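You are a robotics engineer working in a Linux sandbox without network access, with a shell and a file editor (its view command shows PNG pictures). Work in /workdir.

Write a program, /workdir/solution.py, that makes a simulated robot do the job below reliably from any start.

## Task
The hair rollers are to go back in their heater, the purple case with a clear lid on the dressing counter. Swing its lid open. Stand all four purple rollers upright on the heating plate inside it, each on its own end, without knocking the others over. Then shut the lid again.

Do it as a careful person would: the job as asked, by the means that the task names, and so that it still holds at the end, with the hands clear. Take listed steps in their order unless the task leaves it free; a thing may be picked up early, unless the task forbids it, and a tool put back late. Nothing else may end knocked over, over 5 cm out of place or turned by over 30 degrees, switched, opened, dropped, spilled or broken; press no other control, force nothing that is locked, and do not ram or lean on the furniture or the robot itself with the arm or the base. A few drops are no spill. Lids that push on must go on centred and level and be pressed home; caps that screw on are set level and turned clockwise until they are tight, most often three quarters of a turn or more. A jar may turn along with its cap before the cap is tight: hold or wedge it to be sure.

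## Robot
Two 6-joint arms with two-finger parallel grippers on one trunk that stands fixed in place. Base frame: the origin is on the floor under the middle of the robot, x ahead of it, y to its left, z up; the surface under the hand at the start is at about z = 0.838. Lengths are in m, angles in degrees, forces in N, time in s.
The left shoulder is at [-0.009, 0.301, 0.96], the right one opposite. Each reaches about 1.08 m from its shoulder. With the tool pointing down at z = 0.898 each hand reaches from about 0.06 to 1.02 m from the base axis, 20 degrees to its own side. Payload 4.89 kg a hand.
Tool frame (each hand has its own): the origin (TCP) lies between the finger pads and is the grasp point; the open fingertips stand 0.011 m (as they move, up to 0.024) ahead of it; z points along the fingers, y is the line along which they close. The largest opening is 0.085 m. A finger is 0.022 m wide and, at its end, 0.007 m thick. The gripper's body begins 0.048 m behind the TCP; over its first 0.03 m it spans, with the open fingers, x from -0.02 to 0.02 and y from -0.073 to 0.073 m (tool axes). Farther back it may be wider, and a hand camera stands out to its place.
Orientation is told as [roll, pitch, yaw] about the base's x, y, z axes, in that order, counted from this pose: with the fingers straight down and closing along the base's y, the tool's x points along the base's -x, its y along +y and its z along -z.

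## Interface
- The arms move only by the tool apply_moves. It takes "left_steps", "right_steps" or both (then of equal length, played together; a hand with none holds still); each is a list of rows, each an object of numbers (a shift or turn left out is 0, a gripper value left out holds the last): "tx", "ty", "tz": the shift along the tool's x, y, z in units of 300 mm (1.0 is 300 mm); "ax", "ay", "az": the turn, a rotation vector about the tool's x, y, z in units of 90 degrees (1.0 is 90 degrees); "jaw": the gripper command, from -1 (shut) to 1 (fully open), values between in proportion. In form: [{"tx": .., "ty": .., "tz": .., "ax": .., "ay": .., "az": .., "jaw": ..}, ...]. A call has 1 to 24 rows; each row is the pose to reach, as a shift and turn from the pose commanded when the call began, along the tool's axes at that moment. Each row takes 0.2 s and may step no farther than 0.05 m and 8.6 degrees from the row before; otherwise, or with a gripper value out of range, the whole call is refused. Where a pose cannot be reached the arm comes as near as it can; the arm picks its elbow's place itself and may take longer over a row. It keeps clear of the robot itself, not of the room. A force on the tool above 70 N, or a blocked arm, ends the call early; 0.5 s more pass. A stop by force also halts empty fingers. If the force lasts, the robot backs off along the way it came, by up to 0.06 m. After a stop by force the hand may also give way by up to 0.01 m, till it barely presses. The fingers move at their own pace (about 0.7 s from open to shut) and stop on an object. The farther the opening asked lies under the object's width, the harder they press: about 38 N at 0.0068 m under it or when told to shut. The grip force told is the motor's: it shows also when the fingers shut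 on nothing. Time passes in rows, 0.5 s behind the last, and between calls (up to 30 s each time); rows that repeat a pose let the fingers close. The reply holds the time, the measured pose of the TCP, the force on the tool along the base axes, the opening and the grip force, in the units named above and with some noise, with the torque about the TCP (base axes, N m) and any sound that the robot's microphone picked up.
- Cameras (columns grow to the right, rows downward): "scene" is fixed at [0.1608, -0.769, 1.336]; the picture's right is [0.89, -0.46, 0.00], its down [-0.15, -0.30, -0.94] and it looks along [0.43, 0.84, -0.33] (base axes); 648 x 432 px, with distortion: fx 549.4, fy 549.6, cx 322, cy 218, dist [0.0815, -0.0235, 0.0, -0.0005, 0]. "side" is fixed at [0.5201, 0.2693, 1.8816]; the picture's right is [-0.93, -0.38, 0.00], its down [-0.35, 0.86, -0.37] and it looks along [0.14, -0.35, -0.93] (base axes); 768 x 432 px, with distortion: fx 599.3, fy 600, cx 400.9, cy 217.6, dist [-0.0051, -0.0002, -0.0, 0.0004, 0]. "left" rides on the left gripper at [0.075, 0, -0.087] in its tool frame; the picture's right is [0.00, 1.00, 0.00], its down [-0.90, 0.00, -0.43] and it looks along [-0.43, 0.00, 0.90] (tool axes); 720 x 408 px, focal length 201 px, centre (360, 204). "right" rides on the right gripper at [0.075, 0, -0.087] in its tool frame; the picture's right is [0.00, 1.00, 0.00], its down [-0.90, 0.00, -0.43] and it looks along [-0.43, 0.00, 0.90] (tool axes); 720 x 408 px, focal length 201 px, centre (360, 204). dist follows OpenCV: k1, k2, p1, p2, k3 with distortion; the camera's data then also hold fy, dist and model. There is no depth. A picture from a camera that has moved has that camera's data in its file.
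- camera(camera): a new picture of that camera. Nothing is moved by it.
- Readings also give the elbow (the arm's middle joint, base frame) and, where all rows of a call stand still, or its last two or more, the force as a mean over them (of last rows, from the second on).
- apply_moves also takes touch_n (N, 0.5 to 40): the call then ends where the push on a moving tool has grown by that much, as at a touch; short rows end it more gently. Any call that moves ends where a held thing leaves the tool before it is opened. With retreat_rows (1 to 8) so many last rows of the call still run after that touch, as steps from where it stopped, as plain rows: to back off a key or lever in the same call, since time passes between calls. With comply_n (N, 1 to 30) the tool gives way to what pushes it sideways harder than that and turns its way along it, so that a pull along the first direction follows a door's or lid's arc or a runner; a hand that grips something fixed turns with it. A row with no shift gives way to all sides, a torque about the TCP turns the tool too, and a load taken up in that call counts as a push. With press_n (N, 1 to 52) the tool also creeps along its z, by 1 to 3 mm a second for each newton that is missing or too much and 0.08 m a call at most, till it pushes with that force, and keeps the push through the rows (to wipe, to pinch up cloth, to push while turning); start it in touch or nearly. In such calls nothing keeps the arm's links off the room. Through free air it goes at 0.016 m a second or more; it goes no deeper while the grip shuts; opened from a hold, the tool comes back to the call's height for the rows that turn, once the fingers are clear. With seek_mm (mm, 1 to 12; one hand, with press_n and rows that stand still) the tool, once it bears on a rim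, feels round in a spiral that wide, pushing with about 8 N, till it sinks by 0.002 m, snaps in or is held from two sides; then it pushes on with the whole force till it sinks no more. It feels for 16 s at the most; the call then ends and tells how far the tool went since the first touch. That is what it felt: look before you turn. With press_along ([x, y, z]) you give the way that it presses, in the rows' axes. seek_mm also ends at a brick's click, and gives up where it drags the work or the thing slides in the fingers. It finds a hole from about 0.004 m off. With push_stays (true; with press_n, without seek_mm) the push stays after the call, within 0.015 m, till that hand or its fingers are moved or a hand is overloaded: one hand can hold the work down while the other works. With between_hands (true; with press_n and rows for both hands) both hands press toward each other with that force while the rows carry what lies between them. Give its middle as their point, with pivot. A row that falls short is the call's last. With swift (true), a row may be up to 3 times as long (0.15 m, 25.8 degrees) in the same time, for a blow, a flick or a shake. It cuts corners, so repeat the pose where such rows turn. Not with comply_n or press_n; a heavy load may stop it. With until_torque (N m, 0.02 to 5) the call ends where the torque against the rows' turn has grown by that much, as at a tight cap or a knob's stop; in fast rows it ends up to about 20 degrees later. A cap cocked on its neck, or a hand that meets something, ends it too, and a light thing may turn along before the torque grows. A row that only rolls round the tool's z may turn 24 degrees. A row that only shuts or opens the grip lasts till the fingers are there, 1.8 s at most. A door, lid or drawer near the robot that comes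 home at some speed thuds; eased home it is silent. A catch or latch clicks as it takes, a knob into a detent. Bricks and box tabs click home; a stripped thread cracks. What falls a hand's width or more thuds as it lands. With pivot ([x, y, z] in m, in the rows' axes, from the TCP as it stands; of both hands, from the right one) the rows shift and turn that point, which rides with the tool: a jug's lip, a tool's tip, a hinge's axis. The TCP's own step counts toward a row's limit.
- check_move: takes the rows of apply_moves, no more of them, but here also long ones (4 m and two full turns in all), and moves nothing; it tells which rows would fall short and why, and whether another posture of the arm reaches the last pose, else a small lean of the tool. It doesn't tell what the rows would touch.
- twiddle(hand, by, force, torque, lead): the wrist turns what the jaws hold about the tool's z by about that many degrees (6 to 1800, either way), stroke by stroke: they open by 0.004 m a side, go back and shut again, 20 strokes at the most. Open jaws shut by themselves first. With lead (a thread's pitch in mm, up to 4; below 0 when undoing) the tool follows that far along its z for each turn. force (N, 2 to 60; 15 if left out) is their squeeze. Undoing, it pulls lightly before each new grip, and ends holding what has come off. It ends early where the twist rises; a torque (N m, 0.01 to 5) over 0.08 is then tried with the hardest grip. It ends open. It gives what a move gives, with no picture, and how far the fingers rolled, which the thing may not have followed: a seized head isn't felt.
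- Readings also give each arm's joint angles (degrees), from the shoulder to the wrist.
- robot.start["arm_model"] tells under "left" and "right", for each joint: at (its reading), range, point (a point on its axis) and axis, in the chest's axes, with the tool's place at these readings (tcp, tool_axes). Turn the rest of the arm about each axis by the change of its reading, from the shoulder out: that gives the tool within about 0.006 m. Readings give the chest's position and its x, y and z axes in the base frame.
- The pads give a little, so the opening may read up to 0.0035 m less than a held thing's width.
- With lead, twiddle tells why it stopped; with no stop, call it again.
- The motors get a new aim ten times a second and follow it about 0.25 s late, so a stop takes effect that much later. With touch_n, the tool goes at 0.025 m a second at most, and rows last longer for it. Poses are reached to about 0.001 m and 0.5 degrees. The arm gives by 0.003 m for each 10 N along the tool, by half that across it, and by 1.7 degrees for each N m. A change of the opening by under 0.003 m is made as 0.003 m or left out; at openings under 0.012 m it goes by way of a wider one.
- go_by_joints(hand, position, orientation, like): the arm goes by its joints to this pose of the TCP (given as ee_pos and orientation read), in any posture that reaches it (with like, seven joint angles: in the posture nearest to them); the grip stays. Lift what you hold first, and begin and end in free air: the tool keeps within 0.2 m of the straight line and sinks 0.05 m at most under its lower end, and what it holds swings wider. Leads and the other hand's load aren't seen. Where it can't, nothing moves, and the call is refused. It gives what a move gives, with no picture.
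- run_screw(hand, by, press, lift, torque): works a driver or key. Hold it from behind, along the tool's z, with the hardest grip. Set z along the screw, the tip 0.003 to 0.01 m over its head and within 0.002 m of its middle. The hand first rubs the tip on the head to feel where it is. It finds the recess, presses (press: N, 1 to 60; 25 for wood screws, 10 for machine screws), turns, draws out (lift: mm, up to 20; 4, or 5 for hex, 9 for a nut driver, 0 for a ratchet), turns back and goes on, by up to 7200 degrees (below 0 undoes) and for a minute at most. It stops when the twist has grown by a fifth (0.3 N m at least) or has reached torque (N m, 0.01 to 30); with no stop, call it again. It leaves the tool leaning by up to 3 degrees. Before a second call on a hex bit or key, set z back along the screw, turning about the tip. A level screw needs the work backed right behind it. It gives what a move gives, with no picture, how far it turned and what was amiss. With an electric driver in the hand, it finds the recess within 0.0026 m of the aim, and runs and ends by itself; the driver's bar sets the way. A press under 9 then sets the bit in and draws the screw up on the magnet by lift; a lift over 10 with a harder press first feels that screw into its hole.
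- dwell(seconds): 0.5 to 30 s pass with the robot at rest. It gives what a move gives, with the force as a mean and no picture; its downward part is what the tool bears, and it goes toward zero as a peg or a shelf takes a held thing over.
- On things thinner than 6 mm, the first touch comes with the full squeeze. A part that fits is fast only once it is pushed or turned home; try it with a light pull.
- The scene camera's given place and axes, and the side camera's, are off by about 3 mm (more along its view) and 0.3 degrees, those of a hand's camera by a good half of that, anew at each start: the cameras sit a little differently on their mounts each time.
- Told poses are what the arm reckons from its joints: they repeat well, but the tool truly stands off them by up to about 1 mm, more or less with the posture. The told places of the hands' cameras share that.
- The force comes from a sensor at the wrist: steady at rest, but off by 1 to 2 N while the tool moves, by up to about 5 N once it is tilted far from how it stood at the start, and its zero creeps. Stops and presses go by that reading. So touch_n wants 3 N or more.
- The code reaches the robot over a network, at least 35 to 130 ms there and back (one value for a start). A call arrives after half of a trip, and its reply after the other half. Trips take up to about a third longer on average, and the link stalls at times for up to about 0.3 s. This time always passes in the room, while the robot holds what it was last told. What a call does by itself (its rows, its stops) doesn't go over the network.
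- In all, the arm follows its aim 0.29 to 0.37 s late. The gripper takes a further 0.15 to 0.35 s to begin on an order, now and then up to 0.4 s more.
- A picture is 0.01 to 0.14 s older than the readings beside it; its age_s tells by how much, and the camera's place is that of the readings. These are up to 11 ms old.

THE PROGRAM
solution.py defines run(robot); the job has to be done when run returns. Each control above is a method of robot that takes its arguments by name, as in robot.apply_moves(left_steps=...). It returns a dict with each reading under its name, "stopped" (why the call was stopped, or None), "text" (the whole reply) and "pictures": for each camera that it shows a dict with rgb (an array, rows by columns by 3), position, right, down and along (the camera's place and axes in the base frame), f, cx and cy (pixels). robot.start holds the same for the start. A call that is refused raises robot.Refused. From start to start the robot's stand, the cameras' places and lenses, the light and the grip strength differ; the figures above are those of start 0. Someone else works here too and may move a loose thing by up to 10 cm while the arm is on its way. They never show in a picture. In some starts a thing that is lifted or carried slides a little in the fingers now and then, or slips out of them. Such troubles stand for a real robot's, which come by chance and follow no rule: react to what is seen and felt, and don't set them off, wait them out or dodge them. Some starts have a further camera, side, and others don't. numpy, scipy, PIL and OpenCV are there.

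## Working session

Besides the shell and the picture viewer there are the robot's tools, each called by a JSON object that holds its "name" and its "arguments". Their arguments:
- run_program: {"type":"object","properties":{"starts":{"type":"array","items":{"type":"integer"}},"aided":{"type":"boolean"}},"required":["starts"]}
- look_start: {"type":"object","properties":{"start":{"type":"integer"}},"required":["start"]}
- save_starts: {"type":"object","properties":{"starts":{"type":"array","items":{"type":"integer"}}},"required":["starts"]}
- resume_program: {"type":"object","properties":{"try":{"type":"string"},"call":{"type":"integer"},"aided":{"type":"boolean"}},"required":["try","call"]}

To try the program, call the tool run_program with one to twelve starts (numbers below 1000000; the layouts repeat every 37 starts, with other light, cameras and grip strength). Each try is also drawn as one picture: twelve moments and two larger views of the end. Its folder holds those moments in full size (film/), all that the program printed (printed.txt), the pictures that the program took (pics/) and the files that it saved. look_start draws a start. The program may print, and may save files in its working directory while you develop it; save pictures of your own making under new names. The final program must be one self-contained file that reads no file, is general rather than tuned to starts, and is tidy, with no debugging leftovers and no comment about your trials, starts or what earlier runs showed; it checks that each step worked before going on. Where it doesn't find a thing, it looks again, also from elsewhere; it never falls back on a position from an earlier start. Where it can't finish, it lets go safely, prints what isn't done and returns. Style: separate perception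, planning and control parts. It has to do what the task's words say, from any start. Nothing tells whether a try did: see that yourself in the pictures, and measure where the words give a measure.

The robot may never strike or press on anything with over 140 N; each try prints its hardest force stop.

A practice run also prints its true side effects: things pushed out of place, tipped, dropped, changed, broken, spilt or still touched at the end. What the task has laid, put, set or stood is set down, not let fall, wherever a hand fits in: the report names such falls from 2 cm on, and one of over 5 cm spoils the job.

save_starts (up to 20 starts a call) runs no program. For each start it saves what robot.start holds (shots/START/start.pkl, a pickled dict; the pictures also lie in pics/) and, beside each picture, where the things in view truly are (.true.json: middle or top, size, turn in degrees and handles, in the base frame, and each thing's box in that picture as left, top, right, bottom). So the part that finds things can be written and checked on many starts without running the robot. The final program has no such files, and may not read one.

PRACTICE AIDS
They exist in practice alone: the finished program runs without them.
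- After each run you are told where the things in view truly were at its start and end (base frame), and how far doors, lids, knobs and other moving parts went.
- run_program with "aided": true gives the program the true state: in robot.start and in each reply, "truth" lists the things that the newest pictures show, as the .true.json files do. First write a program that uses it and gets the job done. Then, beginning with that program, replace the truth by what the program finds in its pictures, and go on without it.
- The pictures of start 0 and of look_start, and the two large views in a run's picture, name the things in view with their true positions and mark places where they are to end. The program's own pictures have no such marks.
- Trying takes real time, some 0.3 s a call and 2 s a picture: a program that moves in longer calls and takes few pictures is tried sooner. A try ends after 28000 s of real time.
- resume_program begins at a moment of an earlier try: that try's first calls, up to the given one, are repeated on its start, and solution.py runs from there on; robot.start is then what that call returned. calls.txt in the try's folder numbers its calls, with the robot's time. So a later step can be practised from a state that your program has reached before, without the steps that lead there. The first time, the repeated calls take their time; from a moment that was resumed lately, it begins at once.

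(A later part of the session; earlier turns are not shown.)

View /workdir/runs/022_start689341/film.png

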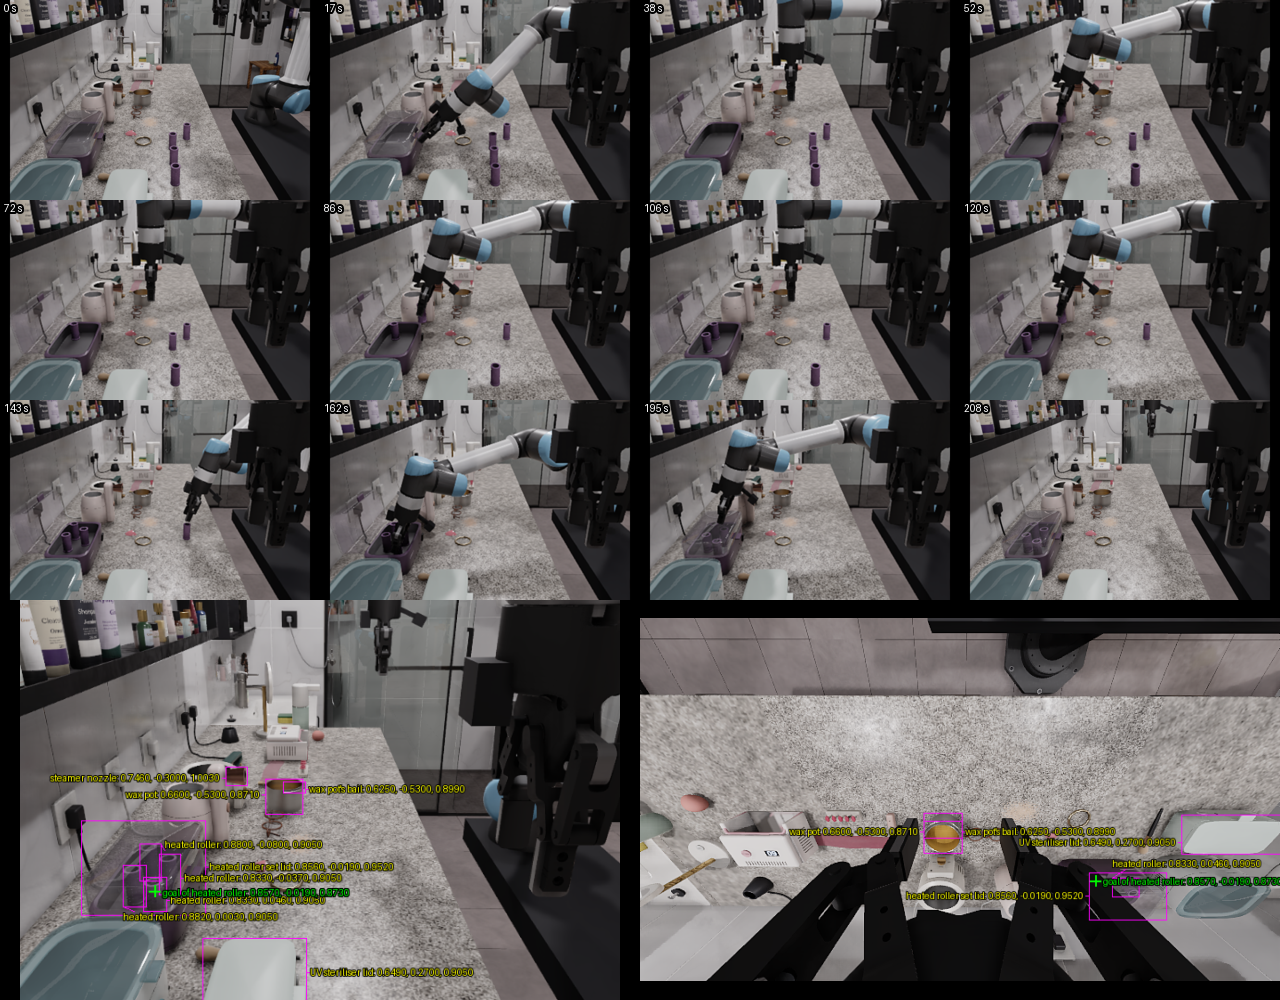

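View /workdir/runs/022_start455617/film.png

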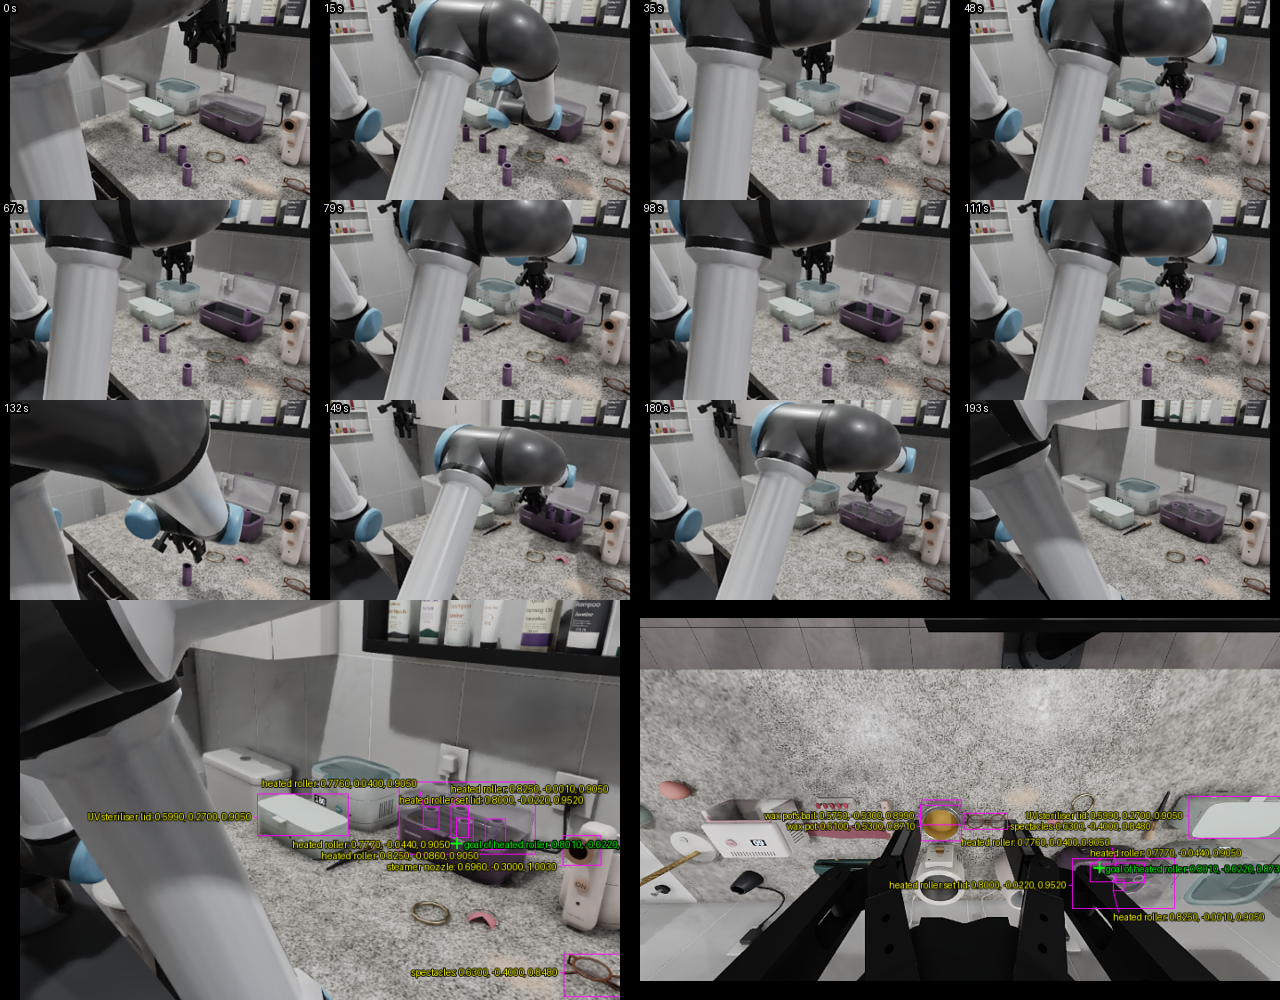

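```bash
cd /workdir && for d in runs/022_*; do echo "$d: $(cat $d/printed.txt | tr '\n' '|')"; done; ls runs/022_start689341; cmp solution.py /tmp/solution_before.py && echo unchanged
```

```text
runs/022_start118903: The rollers stand in the shut case.|
runs/022_start207731: The rollers stand in the shut case.|
runs/022_start2217: The rollers stand in the shut case.|
runs/022_start31876: The rollers stand in the shut case.|
runs/022_start349208: The rollers stand in the shut case.|
runs/022_start455617: The rollers stand in the shut case.|
runs/022_start523094: The rollers stand in the shut case.|
runs/022_start5590: The rollers stand in the shut case.|
runs/022_start64420: The rollers stand in the shut case.|
runs/022_start689341: The rollers stand in the shut case.|
runs/022_start777015: The rollers stand in the shut case.|
runs/022_start864529: The rollers stand in the shut case.|
calls.txt
film
film.png
pics
printed.txt
solution.py
unchanged
```

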